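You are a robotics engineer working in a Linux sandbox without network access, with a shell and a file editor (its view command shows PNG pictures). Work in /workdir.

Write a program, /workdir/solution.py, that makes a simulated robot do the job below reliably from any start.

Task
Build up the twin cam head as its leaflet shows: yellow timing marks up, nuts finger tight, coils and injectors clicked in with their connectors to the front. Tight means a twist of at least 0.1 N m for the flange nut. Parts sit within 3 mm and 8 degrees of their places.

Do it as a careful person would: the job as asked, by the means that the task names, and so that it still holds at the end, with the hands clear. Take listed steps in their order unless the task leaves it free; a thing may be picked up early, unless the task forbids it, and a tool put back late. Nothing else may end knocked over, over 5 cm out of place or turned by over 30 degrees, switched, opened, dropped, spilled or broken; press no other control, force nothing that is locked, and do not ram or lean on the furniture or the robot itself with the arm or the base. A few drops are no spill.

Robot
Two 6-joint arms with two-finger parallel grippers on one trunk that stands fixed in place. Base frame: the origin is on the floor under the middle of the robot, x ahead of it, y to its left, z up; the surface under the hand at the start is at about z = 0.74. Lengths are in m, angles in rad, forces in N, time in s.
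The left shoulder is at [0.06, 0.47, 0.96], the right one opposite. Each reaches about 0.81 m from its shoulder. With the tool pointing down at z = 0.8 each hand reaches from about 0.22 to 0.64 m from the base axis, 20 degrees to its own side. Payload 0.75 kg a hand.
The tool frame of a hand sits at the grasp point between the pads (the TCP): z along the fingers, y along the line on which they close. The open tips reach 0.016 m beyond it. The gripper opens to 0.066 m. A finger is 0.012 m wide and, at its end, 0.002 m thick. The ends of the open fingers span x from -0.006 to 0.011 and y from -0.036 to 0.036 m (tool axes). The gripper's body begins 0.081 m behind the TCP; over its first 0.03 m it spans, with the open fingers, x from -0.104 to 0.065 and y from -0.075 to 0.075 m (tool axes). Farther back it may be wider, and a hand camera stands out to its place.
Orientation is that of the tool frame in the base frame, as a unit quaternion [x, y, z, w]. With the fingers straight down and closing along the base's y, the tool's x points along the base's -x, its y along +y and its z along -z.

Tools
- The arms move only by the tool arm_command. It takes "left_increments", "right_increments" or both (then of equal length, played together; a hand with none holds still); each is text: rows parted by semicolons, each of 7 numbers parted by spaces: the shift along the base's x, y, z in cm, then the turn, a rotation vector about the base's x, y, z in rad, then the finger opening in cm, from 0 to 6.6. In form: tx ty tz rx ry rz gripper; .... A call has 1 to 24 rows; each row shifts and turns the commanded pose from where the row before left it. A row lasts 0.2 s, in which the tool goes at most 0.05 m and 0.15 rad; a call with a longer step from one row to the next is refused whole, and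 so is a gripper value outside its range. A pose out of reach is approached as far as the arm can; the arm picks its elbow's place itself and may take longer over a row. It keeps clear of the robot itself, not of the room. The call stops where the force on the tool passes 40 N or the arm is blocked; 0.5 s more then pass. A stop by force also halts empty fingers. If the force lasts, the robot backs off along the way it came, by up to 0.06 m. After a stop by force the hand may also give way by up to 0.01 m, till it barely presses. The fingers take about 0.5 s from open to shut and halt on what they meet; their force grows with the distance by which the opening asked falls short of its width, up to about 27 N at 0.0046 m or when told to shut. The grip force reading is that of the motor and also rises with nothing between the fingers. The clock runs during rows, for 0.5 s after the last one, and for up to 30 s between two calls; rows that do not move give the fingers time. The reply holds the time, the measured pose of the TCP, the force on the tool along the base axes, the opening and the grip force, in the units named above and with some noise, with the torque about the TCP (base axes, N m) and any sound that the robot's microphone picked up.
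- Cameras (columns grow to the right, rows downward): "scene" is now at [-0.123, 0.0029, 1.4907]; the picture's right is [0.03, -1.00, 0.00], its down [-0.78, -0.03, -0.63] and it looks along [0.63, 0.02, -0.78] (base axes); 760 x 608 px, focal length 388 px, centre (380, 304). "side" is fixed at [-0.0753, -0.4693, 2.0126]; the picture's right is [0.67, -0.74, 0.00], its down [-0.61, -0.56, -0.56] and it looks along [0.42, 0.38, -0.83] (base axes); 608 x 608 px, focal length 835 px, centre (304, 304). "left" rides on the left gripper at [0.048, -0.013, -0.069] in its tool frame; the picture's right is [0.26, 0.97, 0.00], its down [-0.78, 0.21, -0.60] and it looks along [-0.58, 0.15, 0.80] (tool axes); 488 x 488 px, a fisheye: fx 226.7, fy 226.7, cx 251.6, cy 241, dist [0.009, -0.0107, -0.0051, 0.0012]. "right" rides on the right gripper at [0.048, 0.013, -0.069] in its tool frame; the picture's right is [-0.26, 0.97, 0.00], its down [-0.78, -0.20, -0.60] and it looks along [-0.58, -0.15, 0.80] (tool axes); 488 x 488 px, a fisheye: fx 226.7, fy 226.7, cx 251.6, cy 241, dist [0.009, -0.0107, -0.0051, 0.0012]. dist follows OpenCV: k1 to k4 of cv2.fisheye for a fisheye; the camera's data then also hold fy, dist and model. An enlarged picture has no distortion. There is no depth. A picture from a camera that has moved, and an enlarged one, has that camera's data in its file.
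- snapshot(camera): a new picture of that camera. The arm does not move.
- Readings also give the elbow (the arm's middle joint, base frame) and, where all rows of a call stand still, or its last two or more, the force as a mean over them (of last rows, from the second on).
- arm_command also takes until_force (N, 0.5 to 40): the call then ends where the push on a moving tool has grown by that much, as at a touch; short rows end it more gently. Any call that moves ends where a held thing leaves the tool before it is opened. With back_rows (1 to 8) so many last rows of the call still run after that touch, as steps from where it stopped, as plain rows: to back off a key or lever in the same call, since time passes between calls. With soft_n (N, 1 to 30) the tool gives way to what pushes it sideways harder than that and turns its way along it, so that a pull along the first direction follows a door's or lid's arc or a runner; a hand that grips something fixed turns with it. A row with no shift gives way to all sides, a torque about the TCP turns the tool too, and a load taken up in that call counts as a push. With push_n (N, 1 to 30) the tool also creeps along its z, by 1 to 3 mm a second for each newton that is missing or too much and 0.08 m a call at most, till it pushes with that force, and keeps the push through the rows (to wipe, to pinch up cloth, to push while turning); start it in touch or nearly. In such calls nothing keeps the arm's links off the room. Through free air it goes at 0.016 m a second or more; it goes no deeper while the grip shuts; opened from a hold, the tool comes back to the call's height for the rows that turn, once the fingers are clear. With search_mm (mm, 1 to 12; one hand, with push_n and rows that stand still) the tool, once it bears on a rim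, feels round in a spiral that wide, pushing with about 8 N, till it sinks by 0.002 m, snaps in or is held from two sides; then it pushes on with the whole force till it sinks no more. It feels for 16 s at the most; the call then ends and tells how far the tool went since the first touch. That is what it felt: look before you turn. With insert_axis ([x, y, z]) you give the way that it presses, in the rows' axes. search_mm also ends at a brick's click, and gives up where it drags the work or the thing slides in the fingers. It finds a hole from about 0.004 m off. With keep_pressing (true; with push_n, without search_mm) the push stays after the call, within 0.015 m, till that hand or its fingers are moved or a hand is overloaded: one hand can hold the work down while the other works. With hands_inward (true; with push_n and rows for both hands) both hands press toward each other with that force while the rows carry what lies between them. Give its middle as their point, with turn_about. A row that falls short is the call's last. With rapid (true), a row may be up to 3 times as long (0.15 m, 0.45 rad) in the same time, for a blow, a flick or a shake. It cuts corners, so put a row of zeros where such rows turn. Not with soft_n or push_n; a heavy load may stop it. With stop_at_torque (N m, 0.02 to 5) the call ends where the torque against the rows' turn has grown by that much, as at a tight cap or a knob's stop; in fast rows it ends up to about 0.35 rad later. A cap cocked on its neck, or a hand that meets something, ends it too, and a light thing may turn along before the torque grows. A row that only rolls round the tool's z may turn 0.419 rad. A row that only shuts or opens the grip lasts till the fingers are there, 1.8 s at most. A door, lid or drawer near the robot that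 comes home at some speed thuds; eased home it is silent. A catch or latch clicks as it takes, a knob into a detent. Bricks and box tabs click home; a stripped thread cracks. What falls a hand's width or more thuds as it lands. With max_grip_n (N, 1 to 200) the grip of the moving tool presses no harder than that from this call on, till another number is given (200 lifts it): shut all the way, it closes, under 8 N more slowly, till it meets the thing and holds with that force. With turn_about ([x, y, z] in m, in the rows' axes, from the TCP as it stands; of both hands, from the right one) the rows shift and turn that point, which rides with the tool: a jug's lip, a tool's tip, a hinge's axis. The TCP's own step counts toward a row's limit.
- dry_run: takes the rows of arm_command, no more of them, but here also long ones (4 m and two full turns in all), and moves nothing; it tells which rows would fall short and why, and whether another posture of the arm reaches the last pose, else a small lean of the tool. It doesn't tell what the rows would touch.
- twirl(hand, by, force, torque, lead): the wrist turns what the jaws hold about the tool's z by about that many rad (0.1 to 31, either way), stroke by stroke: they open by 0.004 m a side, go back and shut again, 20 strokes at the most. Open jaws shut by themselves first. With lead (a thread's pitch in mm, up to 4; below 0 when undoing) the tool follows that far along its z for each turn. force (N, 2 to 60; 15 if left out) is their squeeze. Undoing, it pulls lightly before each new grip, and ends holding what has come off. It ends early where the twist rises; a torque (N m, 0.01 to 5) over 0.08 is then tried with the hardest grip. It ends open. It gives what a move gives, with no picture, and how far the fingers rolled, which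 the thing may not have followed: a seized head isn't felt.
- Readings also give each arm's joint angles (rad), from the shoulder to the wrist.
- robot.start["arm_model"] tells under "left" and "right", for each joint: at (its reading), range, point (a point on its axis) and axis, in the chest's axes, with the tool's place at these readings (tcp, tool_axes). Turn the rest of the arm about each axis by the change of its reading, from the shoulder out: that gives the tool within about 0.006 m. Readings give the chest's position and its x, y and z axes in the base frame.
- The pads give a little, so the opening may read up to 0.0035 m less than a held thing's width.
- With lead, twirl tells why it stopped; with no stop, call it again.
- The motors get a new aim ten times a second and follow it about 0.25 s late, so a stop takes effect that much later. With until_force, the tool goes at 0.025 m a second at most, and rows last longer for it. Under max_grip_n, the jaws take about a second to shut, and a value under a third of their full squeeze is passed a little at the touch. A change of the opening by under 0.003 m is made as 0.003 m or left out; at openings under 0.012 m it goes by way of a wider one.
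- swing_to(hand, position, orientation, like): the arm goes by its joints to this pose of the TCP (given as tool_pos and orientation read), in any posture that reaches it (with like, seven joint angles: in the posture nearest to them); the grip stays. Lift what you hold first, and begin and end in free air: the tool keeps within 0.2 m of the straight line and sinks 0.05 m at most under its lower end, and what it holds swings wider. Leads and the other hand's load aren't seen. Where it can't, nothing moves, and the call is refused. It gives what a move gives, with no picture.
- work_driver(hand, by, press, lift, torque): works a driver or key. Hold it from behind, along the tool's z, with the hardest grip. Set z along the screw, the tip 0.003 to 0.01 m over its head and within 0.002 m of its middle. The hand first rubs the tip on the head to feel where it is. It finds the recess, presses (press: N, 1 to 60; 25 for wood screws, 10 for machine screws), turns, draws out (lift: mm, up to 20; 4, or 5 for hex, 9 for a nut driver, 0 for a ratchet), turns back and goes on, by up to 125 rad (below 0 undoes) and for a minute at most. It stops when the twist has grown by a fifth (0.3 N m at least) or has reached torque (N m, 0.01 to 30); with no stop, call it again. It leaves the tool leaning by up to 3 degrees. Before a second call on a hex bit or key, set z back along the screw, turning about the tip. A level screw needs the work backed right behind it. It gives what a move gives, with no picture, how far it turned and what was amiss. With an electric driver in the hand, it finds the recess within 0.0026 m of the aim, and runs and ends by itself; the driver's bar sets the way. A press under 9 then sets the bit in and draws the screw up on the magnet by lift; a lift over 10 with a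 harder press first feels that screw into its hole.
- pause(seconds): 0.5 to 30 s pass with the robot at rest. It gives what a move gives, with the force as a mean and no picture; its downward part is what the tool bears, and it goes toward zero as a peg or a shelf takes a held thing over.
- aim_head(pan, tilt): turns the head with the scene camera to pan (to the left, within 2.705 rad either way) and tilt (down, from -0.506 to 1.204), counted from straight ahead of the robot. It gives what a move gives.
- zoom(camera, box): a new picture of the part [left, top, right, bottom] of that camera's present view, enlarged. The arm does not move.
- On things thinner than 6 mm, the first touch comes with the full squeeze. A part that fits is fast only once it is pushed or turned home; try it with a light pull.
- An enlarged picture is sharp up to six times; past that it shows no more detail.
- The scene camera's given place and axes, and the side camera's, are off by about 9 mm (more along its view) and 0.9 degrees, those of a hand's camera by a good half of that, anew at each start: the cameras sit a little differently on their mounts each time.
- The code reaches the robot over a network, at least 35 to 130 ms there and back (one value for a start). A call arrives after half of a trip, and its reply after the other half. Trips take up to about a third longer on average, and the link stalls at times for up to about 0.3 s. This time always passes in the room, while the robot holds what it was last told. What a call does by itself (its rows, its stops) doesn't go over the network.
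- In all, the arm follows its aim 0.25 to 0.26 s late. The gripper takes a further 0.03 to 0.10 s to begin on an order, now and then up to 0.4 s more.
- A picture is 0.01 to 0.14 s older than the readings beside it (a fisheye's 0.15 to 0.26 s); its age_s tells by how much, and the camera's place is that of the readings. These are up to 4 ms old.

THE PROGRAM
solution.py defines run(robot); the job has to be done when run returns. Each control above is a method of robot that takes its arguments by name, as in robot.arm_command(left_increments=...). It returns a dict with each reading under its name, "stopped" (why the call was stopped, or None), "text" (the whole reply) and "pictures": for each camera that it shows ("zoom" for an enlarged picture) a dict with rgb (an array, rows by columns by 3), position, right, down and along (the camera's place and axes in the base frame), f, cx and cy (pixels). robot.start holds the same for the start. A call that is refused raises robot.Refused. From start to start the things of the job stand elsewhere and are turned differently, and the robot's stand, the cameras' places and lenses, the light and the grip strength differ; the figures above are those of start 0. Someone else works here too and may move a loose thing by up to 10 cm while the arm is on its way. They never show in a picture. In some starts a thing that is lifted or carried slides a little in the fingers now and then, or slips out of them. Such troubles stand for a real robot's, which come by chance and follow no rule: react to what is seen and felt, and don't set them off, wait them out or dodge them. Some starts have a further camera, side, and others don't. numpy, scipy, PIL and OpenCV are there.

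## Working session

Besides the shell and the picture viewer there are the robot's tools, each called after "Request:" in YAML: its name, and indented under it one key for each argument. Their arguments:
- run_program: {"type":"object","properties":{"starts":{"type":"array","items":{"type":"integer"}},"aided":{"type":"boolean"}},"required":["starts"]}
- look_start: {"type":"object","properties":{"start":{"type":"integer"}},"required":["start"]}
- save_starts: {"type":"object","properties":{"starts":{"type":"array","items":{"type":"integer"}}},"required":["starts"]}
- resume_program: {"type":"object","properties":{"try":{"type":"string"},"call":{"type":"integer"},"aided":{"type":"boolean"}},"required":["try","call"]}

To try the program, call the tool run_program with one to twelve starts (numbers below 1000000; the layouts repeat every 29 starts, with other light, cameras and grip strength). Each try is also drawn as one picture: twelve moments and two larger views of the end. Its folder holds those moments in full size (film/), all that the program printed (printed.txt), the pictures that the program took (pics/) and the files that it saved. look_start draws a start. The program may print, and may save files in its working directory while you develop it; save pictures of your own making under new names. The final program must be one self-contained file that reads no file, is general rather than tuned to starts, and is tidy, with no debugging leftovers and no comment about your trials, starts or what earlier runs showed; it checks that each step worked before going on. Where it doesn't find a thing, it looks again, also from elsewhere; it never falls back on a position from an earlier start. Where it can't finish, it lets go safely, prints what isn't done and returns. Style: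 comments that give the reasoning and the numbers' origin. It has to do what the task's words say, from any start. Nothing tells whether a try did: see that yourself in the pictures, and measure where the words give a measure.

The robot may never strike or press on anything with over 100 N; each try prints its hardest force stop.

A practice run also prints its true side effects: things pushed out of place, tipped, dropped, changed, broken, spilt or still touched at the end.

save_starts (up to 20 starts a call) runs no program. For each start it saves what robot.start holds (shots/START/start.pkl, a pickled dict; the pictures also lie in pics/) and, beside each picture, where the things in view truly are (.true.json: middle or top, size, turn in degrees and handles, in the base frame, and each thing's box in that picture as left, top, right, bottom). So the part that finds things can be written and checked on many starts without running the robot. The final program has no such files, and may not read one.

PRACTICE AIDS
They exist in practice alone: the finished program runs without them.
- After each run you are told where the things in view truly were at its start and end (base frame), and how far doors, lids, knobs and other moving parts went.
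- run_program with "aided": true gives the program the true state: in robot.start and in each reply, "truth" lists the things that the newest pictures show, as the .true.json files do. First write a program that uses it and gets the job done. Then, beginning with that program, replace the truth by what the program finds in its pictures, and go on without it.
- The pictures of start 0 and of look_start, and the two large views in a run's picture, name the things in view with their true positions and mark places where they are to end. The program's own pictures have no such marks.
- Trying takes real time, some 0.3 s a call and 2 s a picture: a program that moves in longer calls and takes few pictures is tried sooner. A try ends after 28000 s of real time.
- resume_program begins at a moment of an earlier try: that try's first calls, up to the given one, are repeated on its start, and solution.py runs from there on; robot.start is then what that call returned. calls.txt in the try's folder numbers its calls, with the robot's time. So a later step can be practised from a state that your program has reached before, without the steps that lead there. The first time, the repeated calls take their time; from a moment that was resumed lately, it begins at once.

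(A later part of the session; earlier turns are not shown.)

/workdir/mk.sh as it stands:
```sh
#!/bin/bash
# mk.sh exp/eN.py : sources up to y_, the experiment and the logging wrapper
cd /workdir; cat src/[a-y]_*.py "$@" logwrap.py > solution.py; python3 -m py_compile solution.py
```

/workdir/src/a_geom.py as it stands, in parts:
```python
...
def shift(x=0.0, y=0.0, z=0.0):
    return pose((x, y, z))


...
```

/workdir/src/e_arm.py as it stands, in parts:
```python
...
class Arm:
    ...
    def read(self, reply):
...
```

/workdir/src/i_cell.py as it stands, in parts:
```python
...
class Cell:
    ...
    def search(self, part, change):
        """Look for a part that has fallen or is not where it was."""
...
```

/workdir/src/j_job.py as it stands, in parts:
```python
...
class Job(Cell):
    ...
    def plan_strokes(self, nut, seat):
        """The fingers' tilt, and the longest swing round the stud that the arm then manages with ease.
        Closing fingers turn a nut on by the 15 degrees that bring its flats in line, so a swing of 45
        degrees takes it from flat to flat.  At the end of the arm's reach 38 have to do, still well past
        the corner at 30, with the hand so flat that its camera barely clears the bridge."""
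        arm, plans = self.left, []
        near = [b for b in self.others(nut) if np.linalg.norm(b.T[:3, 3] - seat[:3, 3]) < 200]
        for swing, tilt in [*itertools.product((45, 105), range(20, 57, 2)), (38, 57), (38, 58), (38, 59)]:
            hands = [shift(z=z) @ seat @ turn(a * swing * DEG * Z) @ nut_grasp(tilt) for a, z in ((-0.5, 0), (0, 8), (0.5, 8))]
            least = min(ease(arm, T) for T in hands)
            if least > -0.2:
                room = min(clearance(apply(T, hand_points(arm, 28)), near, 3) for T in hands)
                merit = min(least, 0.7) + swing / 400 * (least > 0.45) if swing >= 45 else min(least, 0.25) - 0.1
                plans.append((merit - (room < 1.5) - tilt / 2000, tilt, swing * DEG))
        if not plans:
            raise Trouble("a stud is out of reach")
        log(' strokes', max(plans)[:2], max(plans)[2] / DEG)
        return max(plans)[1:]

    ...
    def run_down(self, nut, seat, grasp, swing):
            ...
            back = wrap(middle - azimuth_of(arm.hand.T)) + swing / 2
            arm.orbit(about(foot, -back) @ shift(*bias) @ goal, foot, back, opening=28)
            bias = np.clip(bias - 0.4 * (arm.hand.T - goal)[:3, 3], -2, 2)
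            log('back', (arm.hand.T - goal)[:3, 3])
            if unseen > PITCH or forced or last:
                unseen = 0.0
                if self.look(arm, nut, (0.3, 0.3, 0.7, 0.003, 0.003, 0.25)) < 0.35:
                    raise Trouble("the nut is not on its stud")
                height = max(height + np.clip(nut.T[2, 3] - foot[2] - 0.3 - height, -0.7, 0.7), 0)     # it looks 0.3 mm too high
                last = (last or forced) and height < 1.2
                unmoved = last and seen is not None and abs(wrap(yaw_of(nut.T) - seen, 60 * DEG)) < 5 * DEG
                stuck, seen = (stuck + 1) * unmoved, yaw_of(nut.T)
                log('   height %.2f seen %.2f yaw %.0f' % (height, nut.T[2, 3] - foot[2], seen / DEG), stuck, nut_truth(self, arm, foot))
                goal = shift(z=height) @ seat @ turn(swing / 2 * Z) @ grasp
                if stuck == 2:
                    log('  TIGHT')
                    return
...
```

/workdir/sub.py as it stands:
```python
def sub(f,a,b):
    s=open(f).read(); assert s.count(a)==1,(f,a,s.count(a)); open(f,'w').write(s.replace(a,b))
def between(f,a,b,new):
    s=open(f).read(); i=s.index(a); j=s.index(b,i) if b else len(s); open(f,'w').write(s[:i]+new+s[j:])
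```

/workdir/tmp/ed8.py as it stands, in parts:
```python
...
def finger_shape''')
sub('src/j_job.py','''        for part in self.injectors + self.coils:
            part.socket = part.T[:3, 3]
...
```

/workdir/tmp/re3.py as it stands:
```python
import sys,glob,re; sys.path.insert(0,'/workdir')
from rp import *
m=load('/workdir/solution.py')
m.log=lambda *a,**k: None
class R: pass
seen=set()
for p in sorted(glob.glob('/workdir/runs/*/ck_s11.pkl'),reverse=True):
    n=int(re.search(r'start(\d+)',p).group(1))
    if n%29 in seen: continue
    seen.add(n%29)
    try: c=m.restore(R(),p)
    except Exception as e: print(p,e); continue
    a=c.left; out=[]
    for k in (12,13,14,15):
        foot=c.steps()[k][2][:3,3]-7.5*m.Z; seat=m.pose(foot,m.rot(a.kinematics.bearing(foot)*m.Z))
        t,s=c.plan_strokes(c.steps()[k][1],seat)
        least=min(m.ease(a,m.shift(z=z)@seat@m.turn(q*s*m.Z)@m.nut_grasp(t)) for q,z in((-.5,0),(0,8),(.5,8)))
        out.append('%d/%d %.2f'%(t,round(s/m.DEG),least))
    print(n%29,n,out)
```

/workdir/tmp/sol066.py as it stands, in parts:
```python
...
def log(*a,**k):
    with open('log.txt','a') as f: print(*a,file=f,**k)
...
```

```bash
cd /workdir && awk '/=====/{n++} n==1' runs/072_start18/log.txt | grep -v "guess\|sighted" | cut -c1-170 | tail -62; grep -c TROUBLE runs/072_start18/log.txt
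```

```text
===== fit_nut [ 70. -95. 135.] attempt 0 t 1126.8 call 653
   seam [826.9 258.4] [ 66.9 258.4] 901.4 901.4 [760 608]
  [v001]  spot nut 0.68 [ 0.96 -0.4   0.   -0.    0.    1.89]
 strokes (np.float64(0.121), 58) 38.0
 grasp nut left merit inf tool [ 0.81  0.   -0.59] [4.28 0.   7.74]
 grasp nut left merit -1.04 tool [ 0.81  0.   -0.59] [4.28 0.   7.74]
 grasp nut right merit 0.95 tool [ 0.  0. -1.] [0.  0.  5.5]
  [v002]  look nut marks 0.73 part 0.67 0.70 [ 0.73  1.13 -0.04  0.01  0.03 -3.04] hand [-0.26 -0.05  0.19 -0.02 -0.    0.02]
  at [-0.23  0.24 -0.04  0.14 -0.24  0.33]
  grip 12.1 [-0.22  0.14 -0.04  0.01 -0.26  0.32] 32.5
  lifted [ 1.48  1.38 26.24  0.26 -0.49  0.2 ] [ 3.4  1.5 -3.8] t 1149.8 call 667
 put down nut 0 [340.    0.  739.8] lean 0 tool [-0.  0. -1.]
  [v003]  look nut marks None part 0.75 0.72 [-0.05 -0.08  0.7   0.21  0.27  0.33] hand [0. 0. 0. 0. 0. 0.]
   lower [ 0.31  0.82  4.21 -0.17  0.08  0.15] 2.8
   lower [ 0.67  1.87  1.64 -0.07  0.03  0.16] 3.7
   lower [ 1.35  3.12  1.74  0.13 -0.1   0.16] 5.5
   seam [826.9 258.4] [ 66.9 258.4] 901.4 901.4 [760 608]
   changed nut [341.35   3.12 746.3 ] 1.00
  [v004]  spot nut 0.81 [ 0.61 -0.47  0.    0.01  0.02 -0.15]
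 grasp nut left merit 0.69 tool [ 0.81  0.   -0.59] [4.28 0.   7.74]
 grasp nut left merit 0.69 tool [ 0.81  0.   -0.59] [4.28 0.   7.74]
  [v005]  look nut marks 0.82 part 0.86 0.77 [ 1.06  0.36  0.1  -0.02  0.04  0.19] hand [ 0.16 -0.06 -0.32 -0.02 -0.05 -0.01]
  at [ 0.28 -0.96  0.92 -0.42 -0.76 -0.47]
  grip 12.1 [ 0.45 -1.    1.04 -0.57 -0.77 -0.2 ] 33.2
  lifted [-0.17 -1.06 25.99 -0.82 -0.71 -0.3 ] [ 3.6 -4.6 -6.6] t 1191.6 call 693
  [v006]  look nut marks 0.69 part 0.74 0.76 [-0.13 -0.03  0.28 -0.15 -0.25  0.  ] hand [0.34 0.23 0.08 0.01 0.15 0.05]
  go miss [-0.1   0.75 -3.61  0.09  0.15  0.3 ]
   poised [-0.36  0.03  2.89]
   down [ 0.62  0.29 -1.12] 1.3
  ENTER True [ 0.41  0.44 -1.12 -0.64 -0.72  0.18] call 707
  [v007]  look nut marks 0.69 part 0.77 0.77 [-0.02 -0.01  0.05 -0.05 -0.15 -0.17] hand [ 0.17  0.01  0.    0.09 -0.15  0.22]
  ON? [-1.83 -0.76  1.75 -0.62 -1.29  0.28]
TROUBLE the nut is not on its stud ('v008', array([663.,  28., 900.]), [(array([663.,  30., 900.]), 1, 114.0), (array([ 459., -206.,  746.]), 0, -95.0)])
1
```

```bash
cd /workdir && awk '/=====/{n++} n==2' runs/072_start18/log.txt | grep -v "guess\|sighted" | cut -c1-150 | tail -92
```

```text
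===== fit_nut [ 70. -95. 135.] attempt 1 t 1217.3 call 713
 strokes (np.float64(0.1205), 59) 38.0
 grasp nut left merit inf tool [ 0.81  0.   -0.59] [4.28 0.   7.74]
  [v009]  look nut marks 0.67 part 0.75 0.76 [-0.04 -0.    0.   -0.01 -0.12 -0.03] hand [ 0.5   0.17 -0.14 -0.01  0.23  0.09]
  go miss [-0.06 -0.42  1.57  0.15 -0.46 -0.28]
   poised [-0.36  0.3   2.46]
   down [-0.08  0.03 -0.17] 1.3
   down [ 0.48  0.   -0.64] 2.5
   press [-0.7  -1.23 -0.7 ] 5.9
   press [ 1.58  2.29 -2.05] 7.5
  ENTER True [ 1.38  2.43 -2.05 -0.24 -1.22  0.1 ] call 731
  [v010]  look nut marks 0.65 part 0.70 0.63 [ 0.59 -0.    0.03 -0.82  0.82 -0.23] hand [ 0.42 -0.03 -0.18  0.08 -0.12  0.23]
  ON? [ 0.63 -0.52 -0.2   1.97  2.97 -0.62]
  stroke 13 w 12.1 h 7.4 t 1248.3 back [ 0.37 -0.43  0.67]
  stroke 38 w 12.1 h 7.2 t 1253.7 back [0.49 0.37 0.77]
  stroke 38 w 12.1 h 7.0 t 1259.6 back [-0.11 -0.73  0.62]
  stroke 38 w 12.1 h 6.9 t 1265.3 back [ 0.18 -0.12  1.8 ]
  stroke 38 w 12.1 h 6.7 t 1272.2 back [-0.34  0.38 -1.73]
  stroke 38 w 12.1 h 6.5 t 1279.0 back [-0.19 -0.38 -0.5 ]
  stroke 38 w 12.1 h 6.3 t 1284.7 back [-0.15  0.29 -0.52]
  stroke 38 w 12.1 h 6.1 t 1290.4 back [0.4 0.1 0.1]
  [v011]  look nut marks None part 0.68 0.66 [-0.41  5.82  1.06  0.03  0.02  2.7 ] hand [0. 0. 0. 0. 0. 0.]
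   height 6.81 seen 7.17 yaw -52 0 (array([-0.,  0., 13.]), 0, 37.0)
  stroke 38 w 12.1 h 6.6 t 1298.3 back [0.99 1.1  0.84]
  stroke 38 w 12.1 h 6.4 t 1304.0 back [-0.18 -0.48  0.16]
  stroke 38 w 12.1 h 6.3 t 1309.7 back [-0.15  0.28  0.17]
  stroke 38 w 12.1 h 6.1 t 1315.6 back [ 0.23  0.08 -0.09]
  stroke 38 w 12.1 h 5.9 t 1321.2 back [-0.2  -0.83 -0.03]
  stroke 38 w 12.1 h 5.7 t 1326.9 back [1.05 0.6  0.93]
  stroke 38 w 12.1 h 5.5 t 1332.8 back [-0.23 -0.65 -0.38]
  [v012]  look nut marks None part 0.73 0.68 [-0.36  5.89  0.03  0.    0.02  3.26] hand [0. 0. 0. 0. 0. 0.]
   height 5.26 seen 5.56 yaw -52 0 (array([-0.,  0., 11.]), 0, -22.0)
  stroke 38 w 12.1 h 5.1 t 1340.7 back [ 0.13 -0.2   0.59]
  stroke 38 w 12.1 h 4.9 t 1346.4 back [ 0.42 -0.48  0.08]
  stroke 38 w 12.1 h 4.7 t 1352.2 back [ 0.09 -0.17  0.55]
  stroke 38 w 12.1 h 4.5 t 1357.8 back [-0.02  0.23  0.58]
  stroke 38 w 12.1 h 4.3 t 1363.5 back [ 0.41 -0.23  0.32]
  stroke 38 w 12.1 h 4.1 t 1369.2 back [-0.13 -0.17 -0.32]
  stroke 38 w 12.1 h 4.0 t 1375.0 back [-0.31  0.11  0.93]
  [v013]  look nut marks None part 0.51 0.56 [-1.43  4.38 -0.57  0.    0.02  1.14] hand [0. 0. 0. 0. 0. 0.]
   height 3.26 seen 3.39 yaw -54 0 (array([-0.,  0., 10.]), 0, -83.0)
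  stroke 38 w 12.1 h 3.1 t 1382.8 back [-0.14 -0.36  1.03]
  stroke 38 w 12.1 h 2.9 t 1388.2 back [-0.68 -0.16  1.05]
  stroke 38 w 12.1 h 2.7 t 1393.9 back [-0.1  -0.11  0.41]
  stroke 38 w 12.1 h 2.5 t 1399.5 back [-0.13 -0.4   1.34]
  stroke 38 w 12.1 h 2.3 t 1405.2 back [ 0.   -0.31  0.47]
  stroke 38 w 12.1 h 2.2 t 1410.8 back [0.51 0.25 0.5 ]
  stroke 38 w 12.1 h 2.0 t 1416.5 back [-0.83 -0.4   1.27]
  [v014]  look nut marks None part 0.67 0.61 [-0.4   5.75  0.85  0.    0.01  3.46] hand [0. 0. 0. 0. 0. 0.]
   height 2.51 seen 2.81 yaw -51 0 (array([-0.,  0.,  9.]), 0, -142.0)
  stroke 38 w 12.1 h 2.3 t 1424.6 back [-0.57 -0.23  1.01]
  stroke 38 w 12.1 h 2.1 t 1430.3 back [ 0.4  -0.3   0.73]
  stroke 38 w 12.1 h 2.0 t 1435.7 back [-0.33 -0.64  1.34]
  stroke 38 w 12.1 h 1.8 t 1441.9 back [0.12 0.17 1.76]
  stroke 38 w 12.1 h 1.6 t 1448.0 back [-0.38  0.3   0.92]
  stroke 38 w 12.1 h 1.4 t 1453.4 back [0.79 0.61 0.12]
  stroke 38 w 12.1 h 1.2 t 1459.1 back [ 0.39  0.54 -0.1 ]
  [v015]  look nut marks None part 0.56 0.60 [-1.43  4.64 -1.07 -0.01  0.02  2.69] hand [0. 0. 0. 0. 0. 0.]
   height 0.52 seen 0.15 yaw -52 0 (array([-0.,  0.,  7.]), 0, 158.0)
  stroke 38 w 12.5 h 0.3 t 1467.1 back [ 0.55  0.48 -0.12]
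  stroke 24 w 12.5 h 0.2 t 1472.4 back [ 0.02 -0.33 -0.12]
  [v016]  look nut marks None part 0.62 0.69 [ 0.62  5.26 -0.2  -0.07  0.07 -5.38] hand [0. 0. 0. 0. 0. 0.]
   height 0.00 seen -0.00 yaw -46 0 (array([-0.,  0.,  7.]), 0, 104.0)
  stroke 38 w 12.5 h 0.0 t 1479.8 back [-0.16  0.16  0.03]
  [v017]  look nut marks None part 0.56 0.58 [-0.35  5.65  0.79 -0.09 -0.01  8.43] hand [0. 0. 0. 0. 0. 0.]
   height 0.49 seen 0.79 yaw -46 1 (array([-0.,  0.,  7.]), 0, 103.0)
  stroke 24 w 12.5 h 0.3 t 1487.4 back [ 0.1   0.57 -0.41]
  [v018]  look nut marks None part 0.58 0.67 [ 0.6   5.63 -0.13 -0.07  0.08 -4.84] hand [0. 0. 0. 0. 0. 0.]
   height 0.00 seen 0.22 yaw -46 2 (array([-0.,  0.,  7.]), 0, 104.0)
  TIGHT
== checkpoint s12 call 851
```

```bash
cd /workdir && python3 - <<'E'
import glob,re,numpy as np
for p in sorted(glob.glob('runs/06[78]_*/log.txt'))+['runs/072_start18/log.txt']:
    L=open(p).read().split('\n'); out=[]; cur=None
    for i,l in enumerate(L):
        if l.startswith('===== fit_nut'): cur=[]; out.append(cur)
        elif l.startswith('====='): cur=None
        if cur is not None and 'look nut' in l and i+1<len(L) and L[i+1].startswith('   height'):
            m=re.search(r'marks (\S+) part (\S+) (\S+) \[([^\]]*)\]',l); d=np.array(m.group(4).split(),float)
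            cur.append((m.group(1)=='None',np.hypot(*d[:2]),float(m.group(2))))
    print(p[5:-8],' | '.join('%d/%d none, off %.1f q %.2f'%(sum(c[0] for c in o),len(o),max(c[1] for c in o),min(c[2] for c in o)) for o in out if o))
E
cat src/f_look.py; grep -n "def look" -A45 src/i_cell.py
```

```text
067_start117 0/11 none, off 0.4 q 0.48 | 0/14 none, off 0.3 q 0.74 | 0/13 none, off 0.2 q 0.78 | 0/13 none, off 0.4 q 0.76
067_start120 0/7 none, off 0.7 q 0.56 | 0/3 none, off 0.2 q 0.64 | 0/12 none, off 0.3 q 0.70 | 0/10 none, off 0.3 q 0.73 | 0/9 none, off 0.5 q 0.72
067_start121 0/10 none, off 0.2 q 0.71 | 0/10 none, off 0.3 q 0.65 | 0/11 none, off 0.4 q 0.60 | 0/11 none, off 0.2 q 0.65
067_start122 0/8 none, off 0.2 q 0.69 | 0/8 none, off 0.3 q 0.77 | 0/11 none, off 0.5 q 0.73 | 0/7 none, off 0.5 q 0.72
067_start123 3/10 none, off 0.3 q 0.62 | 0/12 none, off 0.5 q 0.54 | 0/11 none, off 0.5 q 0.65 | 0/12 none, off 0.6 q 0.54
067_start124 0/9 none, off 0.8 q 0.47 | 0/11 none, off 0.2 q 0.69 | 0/11 none, off 0.4 q 0.72 | 0/9 none, off 0.3 q 0.69
067_start125 0/10 none, off 0.4 q 0.62 | 0/12 none, off 0.4 q 0.63 | 0/10 none, off 0.3 q 0.71 | 0/11 none, off 0.4 q 0.65
067_start126 0/10 none, off 0.2 q 0.50 | 0/11 none, off 0.3 q 0.65 | 0/8 none, off 0.2 q 0.72 | 0/13 none, off 0.4 q 0.69
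067_start127 0/11 none, off 0.5 q 0.50 | 0/11 none, off 0.3 q 0.69 | 0/11 none, off 0.5 q 0.64 | 0/11 none, off 0.5 q 0.64
068_start128 0/10 none, off 0.2 q 0.54 | 0/9 none, off 0.3 q 0.59 | 0/3 none, off 0.3 q 0.75 | 0/8 none, off 0.3 q 0.66 | 0/11 none, off 0.2 q 0.63
068_start129 0/8 none, off 0.6 q 0.49 | 0/11 none, off 0.4 q 0.67 | 0/11 none, off 0.5 q 0.75 | 0/9 none, off 0.6 q 0.64
068_start130 0/10 none, off 0.4 q 0.60 | 0/19 none, off 0.3 q 0.62 | 0/11 none, off 0.5 q 0.78 | 0/11 none, off 0.4 q 0.72
068_start145 0/10 none, off 0.3 q 0.58 | 0/5 none, off 0.4 q 0.82 | 0/3 none, off 0.2 q 0.58 | 0/10 none, off 0.4 q 0.73 | 0/11 none, off 0.5 q 0.75
068_start146 3/12 none, off 0.8 q 0.41 | 0/12 none, off 0.4 q 0.65 | 0/12 none, off 0.6 q 0.73 | 0/11 none, off 0.3 q 0.73
068_start147 0/8 none, off 0.3 q 0.52 | 0/12 none, off 0.3 q 0.64 | 0/10 none, off 0.4 q 0.70 | 0/12 none, off 0.3 q 0.67
068_start148 0/8 none, off 0.3 q 0.52 | 0/14 none, off 0.3 q 0.60 | 0/10 none, off 0.3 q 0.56 | 0/10 none, off 0.2 q 0.66
068_start149 0/8 none, off 0.2 q 0.50 | 0/9 none, off 0.4 q 0.70 | 0/10 none, off 0.5 q 0.71 | 0/10 none, off 0.5 q 0.69
068_start150 0/8 none, off 0.3 q 0.45 | 0/11 none, off 0.3 q 0.64 | 0/10 none, off 0.5 q 0.68 | 0/10 none, off 0.2 q 0.75
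072_start18 8/8 none, off 5.9 q 0.51 | 0/11 none, off 0.4 q 0.65 | 0/10 none, off 0.6 q 0.68 | 0/12 none, off 0.4 q 0.65


# ---------------------------------------------------------------- looking with a hand's camera

def find_camera_mount(arm):
    """Find the hand's camera from how it sees its own fingers at three openings, and tell whether that worked."""
    shots, given = [], arm.camera.T
    for opening in (66, 40, 20):
        arm.grip(opening)
        picture = arm.robot.zoom(camera=arm.side, box=[130, 130, 370, 370])["pictures"]["zoom"]
        shots.append((View(picture, arm.camera), [Body("finger", f.T, f.shape, arm.hand) for f in arm.fingers]))
    # The given place of the camera lies some 5 mm too near the fingertips, and up to 10 mm off that.
    steps = [shift(*s) for s in itertools.product(np.arange(-12, 12.1, 1.5), np.arange(-12, 12.1, 1.5), range(-8, 19, 2))]
    motions = arm.hand.T @ np.array(steps) @ inv(arm.hand.T)
    best = steps[np.argmax(sum(sweep(view, fingers, motions, 4) for view, fingers in shots))]
    arm.camera.T = inv(best) @ given
    fit = Fit(dict(shots), None, {arm.camera: [3, 3, 3] + [0.5 * DEG] * 3}, doubts=(10, 8, 6, 4, 3, 2, 1.5, 1, 1))
    log('mount %.2f' % fit.quality())
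    if fit.quality() < 0.7:
        arm.camera.T = given
    return fit.quality() >= 0.7


def sight(arm, marks, view):
    """Find the hand from its camera's view of things whose places are known."""
    believed, doubt = arm.hand.T, arm.calibration.doubt(arm.q)
    obstacles = arm.fingers + [arm.held] * bool(arm.held)
    expected = Fit([view], marks, {}, obstacles, (1,)).votes()[1]
    if expected < 60:       # too little of them is in view
        return None
    spread = np.sqrt(np.trace(doubt[:3, :3]))
    for k, widen in enumerate((1, 3) if spread < 10 else (1, 0.5, 0.7, 1.5, 0.3)):
        arm.hand.T = believed
        if spread * widen > 1.8:
            cast_about([view], marks, arm.hand, doubt * widen ** 2, obstacles, tries=3000 + k)
        fit = Fit([view], marks, {arm.hand: doubt * (3 * widen) ** 2}, obstacles, (5, 4, 3, 2, 1.5, 1, 1), {arm.hand: believed})
        # A few far edges would match almost anywhere: the less likely the pose, the more of them must speak for it.
        (found, shown), miss = fit.votes(), to_six(inv(believed) @ arm.hand.T)
        surprise = miss @ np.linalg.solve(doubt + fit.covariance[arm.hand], miss)
        if fit.quality() > 0.55 and shown > 0.6 * expected: log('   sighted', arm.side, k, '%.2f found %.0f surprise %.0f' % (fit.quality(), found, surprise), six(miss), 'REFUSED' * bool(surprise >= 0.3 * found))
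        if fit.quality() > 0.55 and shown > 0.6 * expected and surprise < 0.3 * found:
            return fit
    arm.hand.T = believed
    return None


def likeliest(view, part, doubts, obstacles):
    """Fit a part to a hand's picture.  Where it shows poorly, other guesses get their chance: a wider
    search, other turns of a hexagon, other distances of a held part.  Returns the winning guess and its doubts."""
    guesses, spreads = [(part.T, doubts), (part.T, 9 * doubts)], np.sqrt(np.diag(doubts))
    if spreads[5] > 0.2:
        guesses[1:] = [(part.T @ turn(angle * DEG * Z), doubts) for angle in (-20, 20)]
    if part.parent and spreads[0] > 0.5:
        ray = unit(apply(part.T, part.middle) - view.camera.T[:3, 3])
        guesses += [(shift(*ray * far) @ part.T, doubts) for far in (-3, 3, -6, 6)]
    best = (-1.0,)
    for k, (T, spread) in enumerate(guesses):
        part.T = T
        cast_about([view], [part], part, spread, obstacles, blurs=(6, 4, 2), tries=1200)
        quality = Fit([view], [part], {part: spread}, obstacles, (4, 3, 2, 1.5, 1), {part: T}).quality()
        log('   guess', k, '%.2f' % quality)
        best = max(best, (quality - 0.06 * (k > 0), part.T, T, spread), key=lambda b: b[0])
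        if quality > 0.7:
            break
    part.T = best[1]
    return best[2:]
135:    def look(self, arm, part, doubts):
136-        """Find the hand and the part anew in the hand's pictures.  Returns how well the part shows."""
137-        marks = [b for b in self.marks if b is not part]
138-        wide = arm.snapshot()
139-        sighted = sight(arm, marks, wide)
140-        span = 2 * wide.f * (part.reach + 22) / np.linalg.norm(part.centre - arm.camera.world[:3, 3])
141-        views = [wide] + ([arm.zoom(wide, wide.project(part.centre), span)] if span < 300 else [])
142-        obstacles, believed, hand = arm.fingers + self.others(), part.T, arm.hand.T
143-        doubts = as_covariance(doubts)
144-        if not sighted and part is not arm.held:        # then the part takes up the hand's error too
145-            doubts = doubts + level_doubts(part.T, 2, 0)
146-        tie, doubts = likeliest(views[-1], part, doubts, obstacles)
147-        free = {part: doubts} | ({arm.hand: arm.calibration.doubt(arm.q) * 4} if sighted else {})
148-        fit = Fit(views, marks * bool(sighted) + [part], free, obstacles, (2, 1.5, 1, 1), {part: tie})
149-        show(fit, part.name)
150-        quality = fit.quality([part], views[-1])
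151-        log('  look', part.name, 'marks', sighted and round(fit.quality(marks), 2), 'part %.2f %.2f' % (quality, fit.quality([part])), six(to_six(inv(believed) @ part.T)), 'hand', six(difference(arm.hand.T, hand)))
152-        if quality < 0.35:
153-            part.T = believed
154-        if sighted:
155-            arm.seen(fit.covariance[arm.hand])
156-        return quality
157-
158-    def discover(self, tiles, part, others):
159-        """Look all over the bench for a part that stands on it, and tell whether there is one."""
160-        plans = [Plan(view, middle, 330, np.clip(part.reach / 18, 1.2, 3)) for view, middle in tiles]
161-        return locate(plans, [part], part.stances, others, self.allowed) > part.plain - 0.1
162-
163-    def spot(self, part):
164-        """Check with the scene camera that the part is about where it was, and make its place exact."""
165-        view, believed, others = self.scene.view(part.centre, part.reach + 60), part.T, self.others(part)
166-        doubts = level_doubts(part.T, 3, max(part.lying[5], 0.02) * (part.lying[5] > 0.001), 0.3)
167-        doubts += as_covariance((0, 0, 0, *part.lying[3:5], 0))
168-        cast_about([view], [part], part, doubts, others, blurs=(6, 3, 2), tries=1500)
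169-        fit = Fit([view], [part], {part: doubts}, others, (4, 2.5, 1.5, 1, 1), {part: believed})
170-        show(fit, 'spot_' + part.name)
171-        log('  spot', part.name, '%.2f' % fit.quality(), six(difference(part.T, believed)))
172-        if fit.quality() < part.plain:
173-            part.T = believed
174-        return fit.quality() >= part.plain
175-
176-    def find(self, wanted):
177-        """Make sure of a part's place, and of those of the other waiting parts wherever the picture has changed."""
178-        self.park(self.left, self.right)
179-        overview, waiting = self.scene.overview(), [part for part in self.parts() if not part.placed]
180-        changes = {before: Change(before, overview) for before in {part.before for part in waiting}}
```

View /workdir/runs/072_start18/v013_nut.jpg

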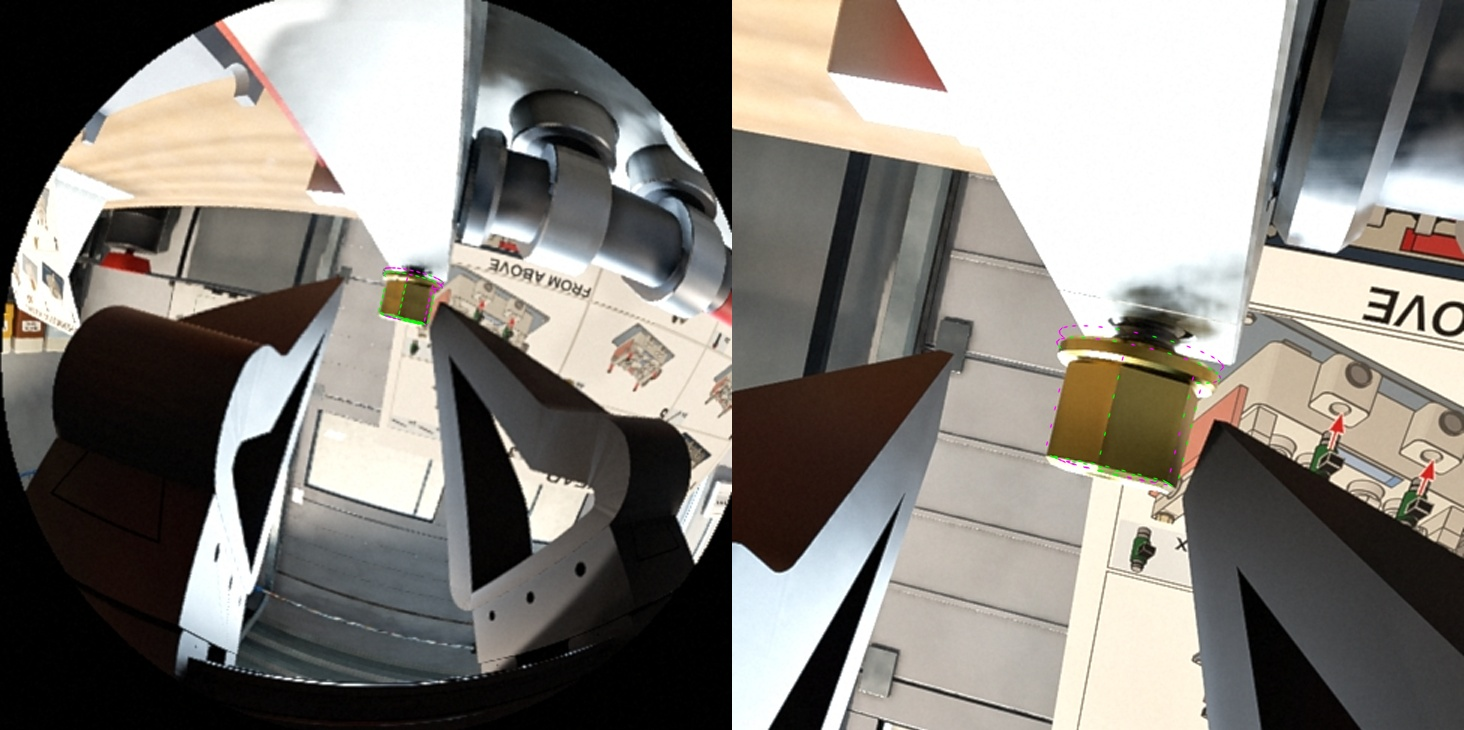

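```bash
cd /workdir && sed -n 1,175p src/e_arm.py; grep -n "def as_covariance" -A22 src/*.py
```

```text
# ---------------------------------------------------------------- the arms

class Calibration:
    """Where the hand truly is at given joint readings.  Nearly all of the error lies in the six
    joints' zeros, the arm's foot and the gripper's seat; these are learnt from the hand's pictures.

    The hand's frame lies midway between the middles of the fingertips, with the tool's axes."""

    DOUBTS = np.r_[np.array([2, 1.5, 2, 4, 3, 3]) * DEG, 13, 13, 5, np.array([0.4, 0.4, 1.2]) * DEG,
                   5, 5, 5, np.full(3, 1.2 * DEG)]
    REST = as_covariance([0.4] * 3 + [0.2 * DEG] * 3)      # what these 18 numbers leave unexplained
    TIPS = shift(5.5, 0, 15.5)

    def __init__(self, kinematics):
        self.kinematics = kinematics
        self.errors, self.covariance = np.zeros(18), np.diag(self.DOUBTS ** 2)
        self.sightings = []

    def parts(self):
        middle = pose((550, 0, 850))        # turning the foot about the work keeps its errors apart
        return middle @ from_six(self.errors[6:12]) @ inv(middle), self.TIPS @ from_six(self.errors[12:])

    def predict(self, q):
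        """The hand's pose, and how it changes (in its own axes) with each of the errors."""
        foot, seat = self.parts()
        tool, points, axes = self.kinematics.chain(q + self.errors[:6])
        T = foot @ tool @ seat
        points = apply(foot, np.vstack([points, [(550, 0, 850)] * 3]))
        axes = np.vstack([axes @ foot[:3, :3].T, np.eye(3)])
        R = T[:3, :3]
        turns = np.hstack([np.cross(axes, T[:3, 3] - points) @ R, axes @ R])
        return T, np.vstack([turns[:6], np.hstack([R, np.zeros((3, 3))]), turns[6:], np.eye(6)]).T

    def joints_for(self, hand, near):
        foot, seat = self.parts()
        q = self.kinematics.inverse(inv(foot) @ hand @ inv(seat), near + self.errors[:6])
        return None if q is None else q - self.errors[:6]

    def doubt(self, q):
        slopes = self.predict(q)[1]
        return slopes @ self.covariance @ slopes.T + self.REST

    def learn(self, q, hand, covariance):
        if len(self.sightings) >= 60:       # the most alike one goes, so that many postures keep their say
            del self.sightings[np.argmin([np.linalg.norm(s[0] - q) for s in self.sightings])]
        self.sightings.append((q, hand, np.linalg.inv(covariance + self.REST)))
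        for k in range(4 if len(self.sightings) < 8 else 1):
            normal, pull = np.diag(self.DOUBTS ** -2.0), -self.errors / self.DOUBTS ** 2
            for q, hand, weight in self.sightings:
                T, slopes = self.predict(q)
                miss = to_six(inv(T) @ hand)
                if k or len(self.sightings) >= 8:       # a picture that was misread loses its say
                    weight = weight / (1 + miss @ weight @ miss / 20)
                normal += slopes.T @ weight @ slopes
                pull += slopes.T @ weight @ miss
            self.covariance = np.linalg.inv(normal)
            self.errors = self.errors + self.covariance @ pull


class Trouble(Exception):
    """A step did not work out."""


class Drive:
    """The command of an arm's joints, and where it leaves them.

    Each joint is a spring with dry friction: it rests until its command has crossed a band whose
    middle is offset by the arm's weight.  The numbers are this type of arm's measured stiffness, sag and friction."""

    STIFFNESS = np.array([43, 265, 227, 37, 37, 10.4]) * 1000.0     # N mm per rad
    # The sag per mm of lever of the elbow, the wrist and the tool; the friction grows with it.
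    SAG = np.array([[0, 13.7, 0, 0, 0, 0], [0, 24, 24.7, 0, 0, 0], [0, 12.3, 12.7, 0, 17, 0]]) * 1e-6
    BAND, GROWTH = np.array([4.6, 1.4, 4.7, 1.7, 1.4, 5]) / 1000, np.array([0, 0.565, 0.33, 0, 0.4, 0])
    # Every shift lands a little off.  So does every turn, and that error stays till the next turn.
    SHIFT_SCATTER, TURN_SCATTER = 0.35, 0.003

    def __init__(self, kinematics, q):
        self.kinematics, self.load = kinematics, 0.0
        self.stray, self.scale = np.zeros(3), np.ones(6)
        self.covariance = np.diag(np.r_[np.zeros(9), 0.2, 0.05, 0.1, 0.2, 0.2, 0.1] ** 2)      # command, stray, scale
        self.lose(q)

    def slack(self, q):
        """The middle and the half width of each joint's band."""
        T, points, axes = self.kinematics.chain(q)
        levers = [np.sum(axes * np.cross(p - points, -Z), 1) for p in (points[2], points[4], T[:3, 3])]
        sag = -np.sum(self.SAG * levers, 0) - self.load * levers[2] / self.STIFFNESS
        return sag, (self.BAND + self.GROWTH * np.abs(sag)) * self.scale

    def strain(self, q):
        """The torque of the arm's weight and its load on the shoulder, in N m."""
        return -self.slack(q)[0][1] * self.STIFFNESS[1] / 1000

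    def to_joints(self, q):
        return np.linalg.inv(self.kinematics.jacobian(q)[1])

    def lead(self, q):
        """How far each joint's command lies from the middle of its band."""
        return self.command + self.to_joints(q)[:, 3:] @ self.stray - q - self.slack(q)[0]

    def forget(self, part, covariance):
        self.covariance[part], self.covariance[:, part] = 0, 0
        self.covariance[part, part] = covariance

    def lose(self, q):
        """The robot has changed the command by itself."""
        sag, band = self.slack(q)
        self.command = q + sag
        self.forget(slice(6), np.diag((2 * band + 0.005) ** 2))

    def carry(self, load, q):
        before = self.slack(q)[0]
        self.load = load
        self.covariance[:6, :6] += np.diag((0.3 * (self.slack(q)[0] - before)) ** 2)

    def sent(self, command, turned):
        drift = 0.0002 ** 2 + (0.003 * (command - self.command)) ** 2
        self.covariance += np.diag(np.r_[drift, np.zeros(3), np.full(6, 0.004 ** 2)])
        self.command = command
        if turned:
            self.stray = np.zeros(3)
            self.forget(slice(6, 9), np.eye(3) * self.TURN_SCATTER ** 2)

    def learn(self, q, ways):
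        """In free air every joint rests within its band, and one that has just crept along a known
        way (1 or -1) rests at its edge."""
        band, to_joints, lead = self.slack(q)[1], self.to_joints(q), self.lead(q)
        ways = np.where((ways == 0) & (np.abs(lead) > band), np.sign(lead), ways)
        used = np.flatnonzero(ways)
        slopes = np.c_[np.eye(6), to_joints[:, 3:], -np.diag(ways * band / self.scale)][used]
        noise = self.SHIFT_SCATTER ** 2 * to_joints[used, :3] @ to_joints[used, :3].T + 0.001 ** 2 * np.eye(len(used))
        miss, weight = (ways * band - lead)[used], np.linalg.inv(slopes @ self.covariance @ slopes.T + noise)
        note(surprise=(miss @ weight @ miss, len(used)))
        if miss @ weight @ miss > 40:       # either something bears on the arm or the command is off; the next move will tell
            self.covariance[used, used] += miss ** 2
            return
        gain = self.covariance @ slopes.T @ weight
        change = gain @ miss
        self.covariance -= gain @ slopes @ self.covariance
        self.command, self.stray = self.command + change[:6], self.stray + change[6:9]
        self.scale = np.clip(self.scale + change[9:], 0.6, 1.5)


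class Arm:
    """One arm with its gripper and camera."""

    def __init__(self, robot, side):
        self.robot, self.side, start = robot, side, robot.start
        chest = pose(np.array(start["chest position"]) * 1000, squared(np.array(start["chest axes"]).T))
        self.kinematics = Kinematics(start["arm_model"][side], chest)
        self.calibration = Calibration(self.kinematics)
        self.hand = Body("hand", np.eye(4))
        self.fingers = [Body("finger", np.eye(4), finger_shape(s), self.hand) for s in (-1, 1)]
        self.rest, self.rest_at = np.zeros(6), np.zeros(3)
        self.heard = ""         # the sounds since this was last cleared
        self.read(start)
        self.drive = Drive(self.kinematics, self.q)
        seen = start["pictures"][side]
        self.camera = Body("camera", inv(self.hand.T) @ camera_pose(seen), parent=self.hand)
        self.opening = min(self.width, 66.0)
        self.held = None
        self.random = np.random.default_rng(0)

    # -- where it is

    def read(self, reply):
        side = self.side
        self.reply = reply
        self.heard += str(reply.get("heard") or "")
        self.width = reply[side + "_gripper_width"] * 1000
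        self.force = np.array(reply[side + "_force"], float)
        for s, finger in zip((-1, 1), self.fingers):
            finger.T = shift(0, s * self.width / 2, 0)
src/b_vision.py:272:def as_covariance(doubts):
src/b_vision.py-273-    doubts = np.array(doubts, float)
src/b_vision.py-274-    return doubts if doubts.ndim == 2 else np.diag(np.maximum(doubts, 1e-5) ** 2)
src/b_vision.py-275-
src/b_vision.py-276-
src/b_vision.py-277-class Fit:
src/b_vision.py-278-    """Moves the free bodies till the edges of the seen bodies lie on those in the pictures.
src/b_vision.py-279-
src/b_vision.py-280-    `free` maps a body to its six doubts (shifts along and turns about its own axes) or to their
src/b_vision.py-281-    covariance, which also tie it to where it was believed to be.  `doubts` is the narrowing
src/b_vision.py-282-    search in pixels.  With `seen` None, `views` maps each view to the bodies that it shows."""
src/b_vision.py-283-
src/b_vision.py-284-    def __init__(self, views, seen, free, obstacles=(), doubts=(6, 4, 2.5, 1.5, 1, 1), ties=None):
src/b_vision.py-285-        self.free = {body: np.linalg.inv(as_covariance(d)) for body, d in free.items()}
src/b_vision.py-286-        self.ties = {body: body.T.copy() for body in free} | (ties or {})
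src/b_vision.py-287-        shown = views if seen is None else dict.fromkeys(views, seen)
src/b_vision.py-288-        for i, doubt in enumerate(doubts):
src/b_vision.py-289-            if i in (0, len(doubts) // 2):
src/b_vision.py-290-                self.edges = [Edges(view, body, dict.fromkeys([*bodies, *obstacles]))
src/b_vision.py-291-                              for view, bodies in shown.items() for body in bodies]
src/b_vision.py-292-                self.edges = [e for e in self.edges if len(e.rows)]
src/b_vision.py-293-            for e in self.edges:
src/b_vision.py-294-                e.match(doubt)
```

```bash
cd /workdir && sed -n 175,215p src/e_arm.py; grep -n "def level_doubts" -A8 src/*.py; grep -n "def orbit" -A28 src/e_arm.py
```

```text
            finger.T = shift(0, s * self.width / 2, 0)
        # The joint readings come in steps of 0.1 degree; the tool's position is ten times finer.
        q = np.array(reply[side + "_joint angles"])[JOINTS]
        tool = pose(np.array(reply[side + "_tool_pos"]) * 1000, Rotation.from_quat(reply[side + "_orientation"]).as_matrix())
        T, J = self.kinematics.jacobian(q)
        weighted = J.T * np.repeat([(0.0006 / 0.08) ** 2, 1], 3)
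        self.q = q + np.linalg.solve(weighted @ J + np.eye(6), weighted @ difference(tool, T))
        T = self.calibration.predict(self.q)[0]
        self.hand.T = T @ from_six(self.rest_near(T))

    def rest_near(self, T):
        """What the last picture showed beyond the calibration holds only near where it was taken."""
        return self.rest * np.exp(-(np.linalg.norm(T[:3, 3] - self.rest_at) / 120) ** 2)

    def seen(self, covariance):
        """A picture has just put the hand where it truly is."""
        if covariance is not None:
            self.calibration.learn(self.q, self.hand.T.copy(), covariance)
        self.rest = to_six(inv(self.calibration.predict(self.q)[0]) @ self.hand.T)
        self.rest_at = self.hand.T[:3, 3].copy()

    def joints_for(self, hand, near=None):
        return self.calibration.joints_for(hand @ inv(from_six(self.rest_near(hand))), self.q if near is None else near)

    # -- moving

    def play(self, steps, command, hold=2, opening=None, **options):
        """Send these steps of the commanded pose, which end at that command of the joints.  Given
        an opening, the fingers go there first."""
        rows = [np.r_[s[:3] / 10, s[3:]] for s in steps] + [np.zeros(6)] * hold
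        if opening is not None:
            self.opening, rows = opening, [np.zeros(6)] + rows
        short = False
        for first in range(0, len(rows), 24):
            text = ";".join(" ".join(f"{v:.5f}" for v in (*row, self.opening / 10)) for row in rows[first:first + 24])
            self.read(self.robot.arm_command(**{self.side + "_increments": text}, **options))
            if self.held and self.width < min(self.held.widths) - 4.5:
                self.lost()
            if self.reply["stopped"]:
                log('   STOPPED', self.reply["stopped"], self.force)
                self.drive.lose(self.q)
src/g_survey.py:60:def level_doubts(T, across, round, up=0.01, tilt=0.0):
src/g_survey.py-61-    """The doubts, in its own axes, of a thing at T that mainly slides and turns on the bench."""
src/g_survey.py-62-    axes, tilt = block_diag(T[:3, :3], T[:3, :3]), max(tilt, 0.002 * up)
src/g_survey.py-63-    return axes.T @ as_covariance([across, across, up, tilt, tilt, round]) @ axes
src/g_survey.py-64-
src/g_survey.py-65-
src/g_survey.py-66-def locate(plans, bodies, rests, others, allowed, count=5, up=0.01):
src/g_survey.py-67-    """Put the first body, which the others ride on, where the plans' views show them best, and tell how well.
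src/g_survey.py-68-    Places inside or behind other things are passed over."""
309:    def orbit(self, start, point, angle, drop=0.0, **options):
310-        """Swing the hand from that pose round the vertical through a point."""
311-        n = int(abs(angle) / 0.125) + 2
312-        pacing = np.minimum(np.minimum(np.arange(n, 0, -1), np.arange(1, n + 1)) / 2, 1)
313-        poses = [shift(z=-drop * s) @ about(point, angle * s) @ start for s in np.cumsum(pacing) / pacing.sum()]
314-        return self.follow(poses, **options)
315-
316-    def slide(self, points, by, upright=0.5, pace=6.0, free=True, **options):
317-        """Shift these points of the hand by rows that don't turn, as they land the most precisely.
318-        Each row is the one of many that is expected to miss least, given the scatter and the slack;
319-        a miss in height counts `upright` times as much as one across."""
320-        drive, points = self.drive, np.reshape(points, (-1, 3))
321-        by = np.broadcast_to(by, points.shape)
322-        n = max(1, int(np.ceil(np.linalg.norm(by.mean(0)) / pace)))
323-        q, before, command, lead, steps = self.q, self.q, drive.command, drive.lead(self.q), []
324-        start = apply(self.calibration.predict(q)[0], points)
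325-        band, to_joints = drive.slack(q)[1], drive.to_joints(q)
326-        errors = self.random.multivariate_normal(np.zeros(9), drive.covariance[:9, :9], 24, check_valid="ignore")
327-        errors[:, :6] /= np.maximum(errors[:, :6].std(0) / 0.002, 1)     # in great doubt it would stay put, and never learn
328-        scatter = errors[:, :6] + np.c_[self.random.normal(0, drive.SHIFT_SCATTER, (24, 3)), errors[:, 6:]] @ to_joints.T
329-        scatter = np.vstack([scatter, -scatter])[:, None]
330-        weights = np.tile((1, 1, upright), len(points)) / np.sqrt(len(points))
331-        for k in range(1, n + 1):
332-            T, slopes = self.calibration.predict(q)
333-            wanted = start + by * k / n - apply(T, points)
334-            effect = np.vstack([T[:3, :3] @ (slopes[:3, :6] + np.cross(slopes[3:, :6].T, p).T) for p in points])
335-            to_joints, step = drive.to_joints(command)[:, :3], wanted.mean(0)
336-            for spread in (16, 8, 3, 1.2, 0.5):
337-                tries = np.vstack([step, step + self.random.normal(0, spread, (200, 3))])
```

```bash
cd /workdir && python3 - <<'E'
from sub import *
f='src/j_job.py'
sub(f,"else min(least, 0.25) - 0.1\n","else min(least, 0.2) - 0.18\n")
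sub(f,'''                height = max(height + np.clip(nut.T[2, 3]''','''                aside = (nut.T[:3, 3] - foot) * (1, 1, 0)
                if np.linalg.norm(aside) > 1.5:     # where the bridge hides all else, the nut tells where the hand is
                    arm.hand.T = shift(*-aside) @ arm.hand.T
                    arm.seen(None)
                height = max(height + np.clip(nut.T[2, 3]''')
E
rm -rf runs/072_start18/pics; ./mk.sh exp/base.py exp/full.py; cat exp/full.py; python3 tmp/re3.py | cut -c1-24 | tr '\n' ' '; du -sh runs shots cases 2>/dev/null; df -h . | tail -1
```

```text
def experiment(robot):
    c=Job(robot); c.survey(); c.calibrate(); checkpoint(c,'cal'); whole(c)
18 18 ['58/38 0.27', '40 16 16 ['54/45 0.62', '30 5 150 ['54/45 0.46', '34 4 149 ['56/45 0.55', '34 3 148 ['56/45 0.09', '36 2 147 ['56/45 0.54', '30 1 146 ['56/45 0.55', '34 0 145 ['56/45 0.46', '34 14 130 ['56/45 0.47', '3 13 129 ['56/45 0.53', '3 12 128 ['56/45 0.56', '3 11 127 ['54/45 0.52', '3 10 126 ['56/45 0.47', '3 9 125 ['56/45 0.45', '36 8 124 ['56/45 0.06', '36 7 123 ['56/45 0.39', '34 6 122 ['56/45 0.55', '34 50G	runs
85M	shots
218M	cases
/dev/vda        252G   52G   30G  64% /
```

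```bash
cd /workdir && du -s runs/* | sort -n | tail -8; du -sch runs/*/pics 2>/dev/null | tail -1; du -sch runs/*/*.pkl | tail -1; du -sch runs/*/film | tail -1; ls runs/068_start128 | sed 's/[0-9]\+/N/g' | sort | uniq -c | sort -n | tail
```

```text
1151620	runs/060_start63
1180412	runs/060_start58
1257944	runs/060_start60
1572416	runs/060_start61
1793908	runs/066_start117
1994880	runs/068_start128
2042828	runs/060_start62
2563204	runs/060_start59
59M	total
46G	total
283M	total
      8 vN_injector.jpg
      8 vN_spot_nut.jpg
     11 vN_bridge.jpg
     13 vN_camshaft.jpg
     20 ck_sN.pkl
     26 vN_tappet.jpg
     35 ck_caseN.pkl
     39 vN_find_tappet.jpg
     40 siteN.pkl
     62 vN_nut.jpg
```

```bash
cd /workdir && find runs -name 'ck_case*.pkl' -delete; find runs -name 'site*.pkl' -delete; find runs/0[0-5]* runs/06[0-6]* -name '*.pkl' -delete; du -sh runs; df -h . | tail -1; python3 fin.py; wc solution.py; md5sum solution.py; cp solution.py old/final_073.py; rm -rf old/src_073; cp -r src old/src_073
```

```text
16G	runs
/dev/vda        252G   18G   64G  22% /
undefined []
never read []
attr never read set()
 unused in agrees {'view'}
 unused in keel {'grasp'}
 unused in keel {'grasp'}
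2530 lines; longest 130 over 130: 0 over 120: 37
  2530  17139 130903 solution.py
09d713f037656ae0863ce5e44ed768f3  solution.py
```

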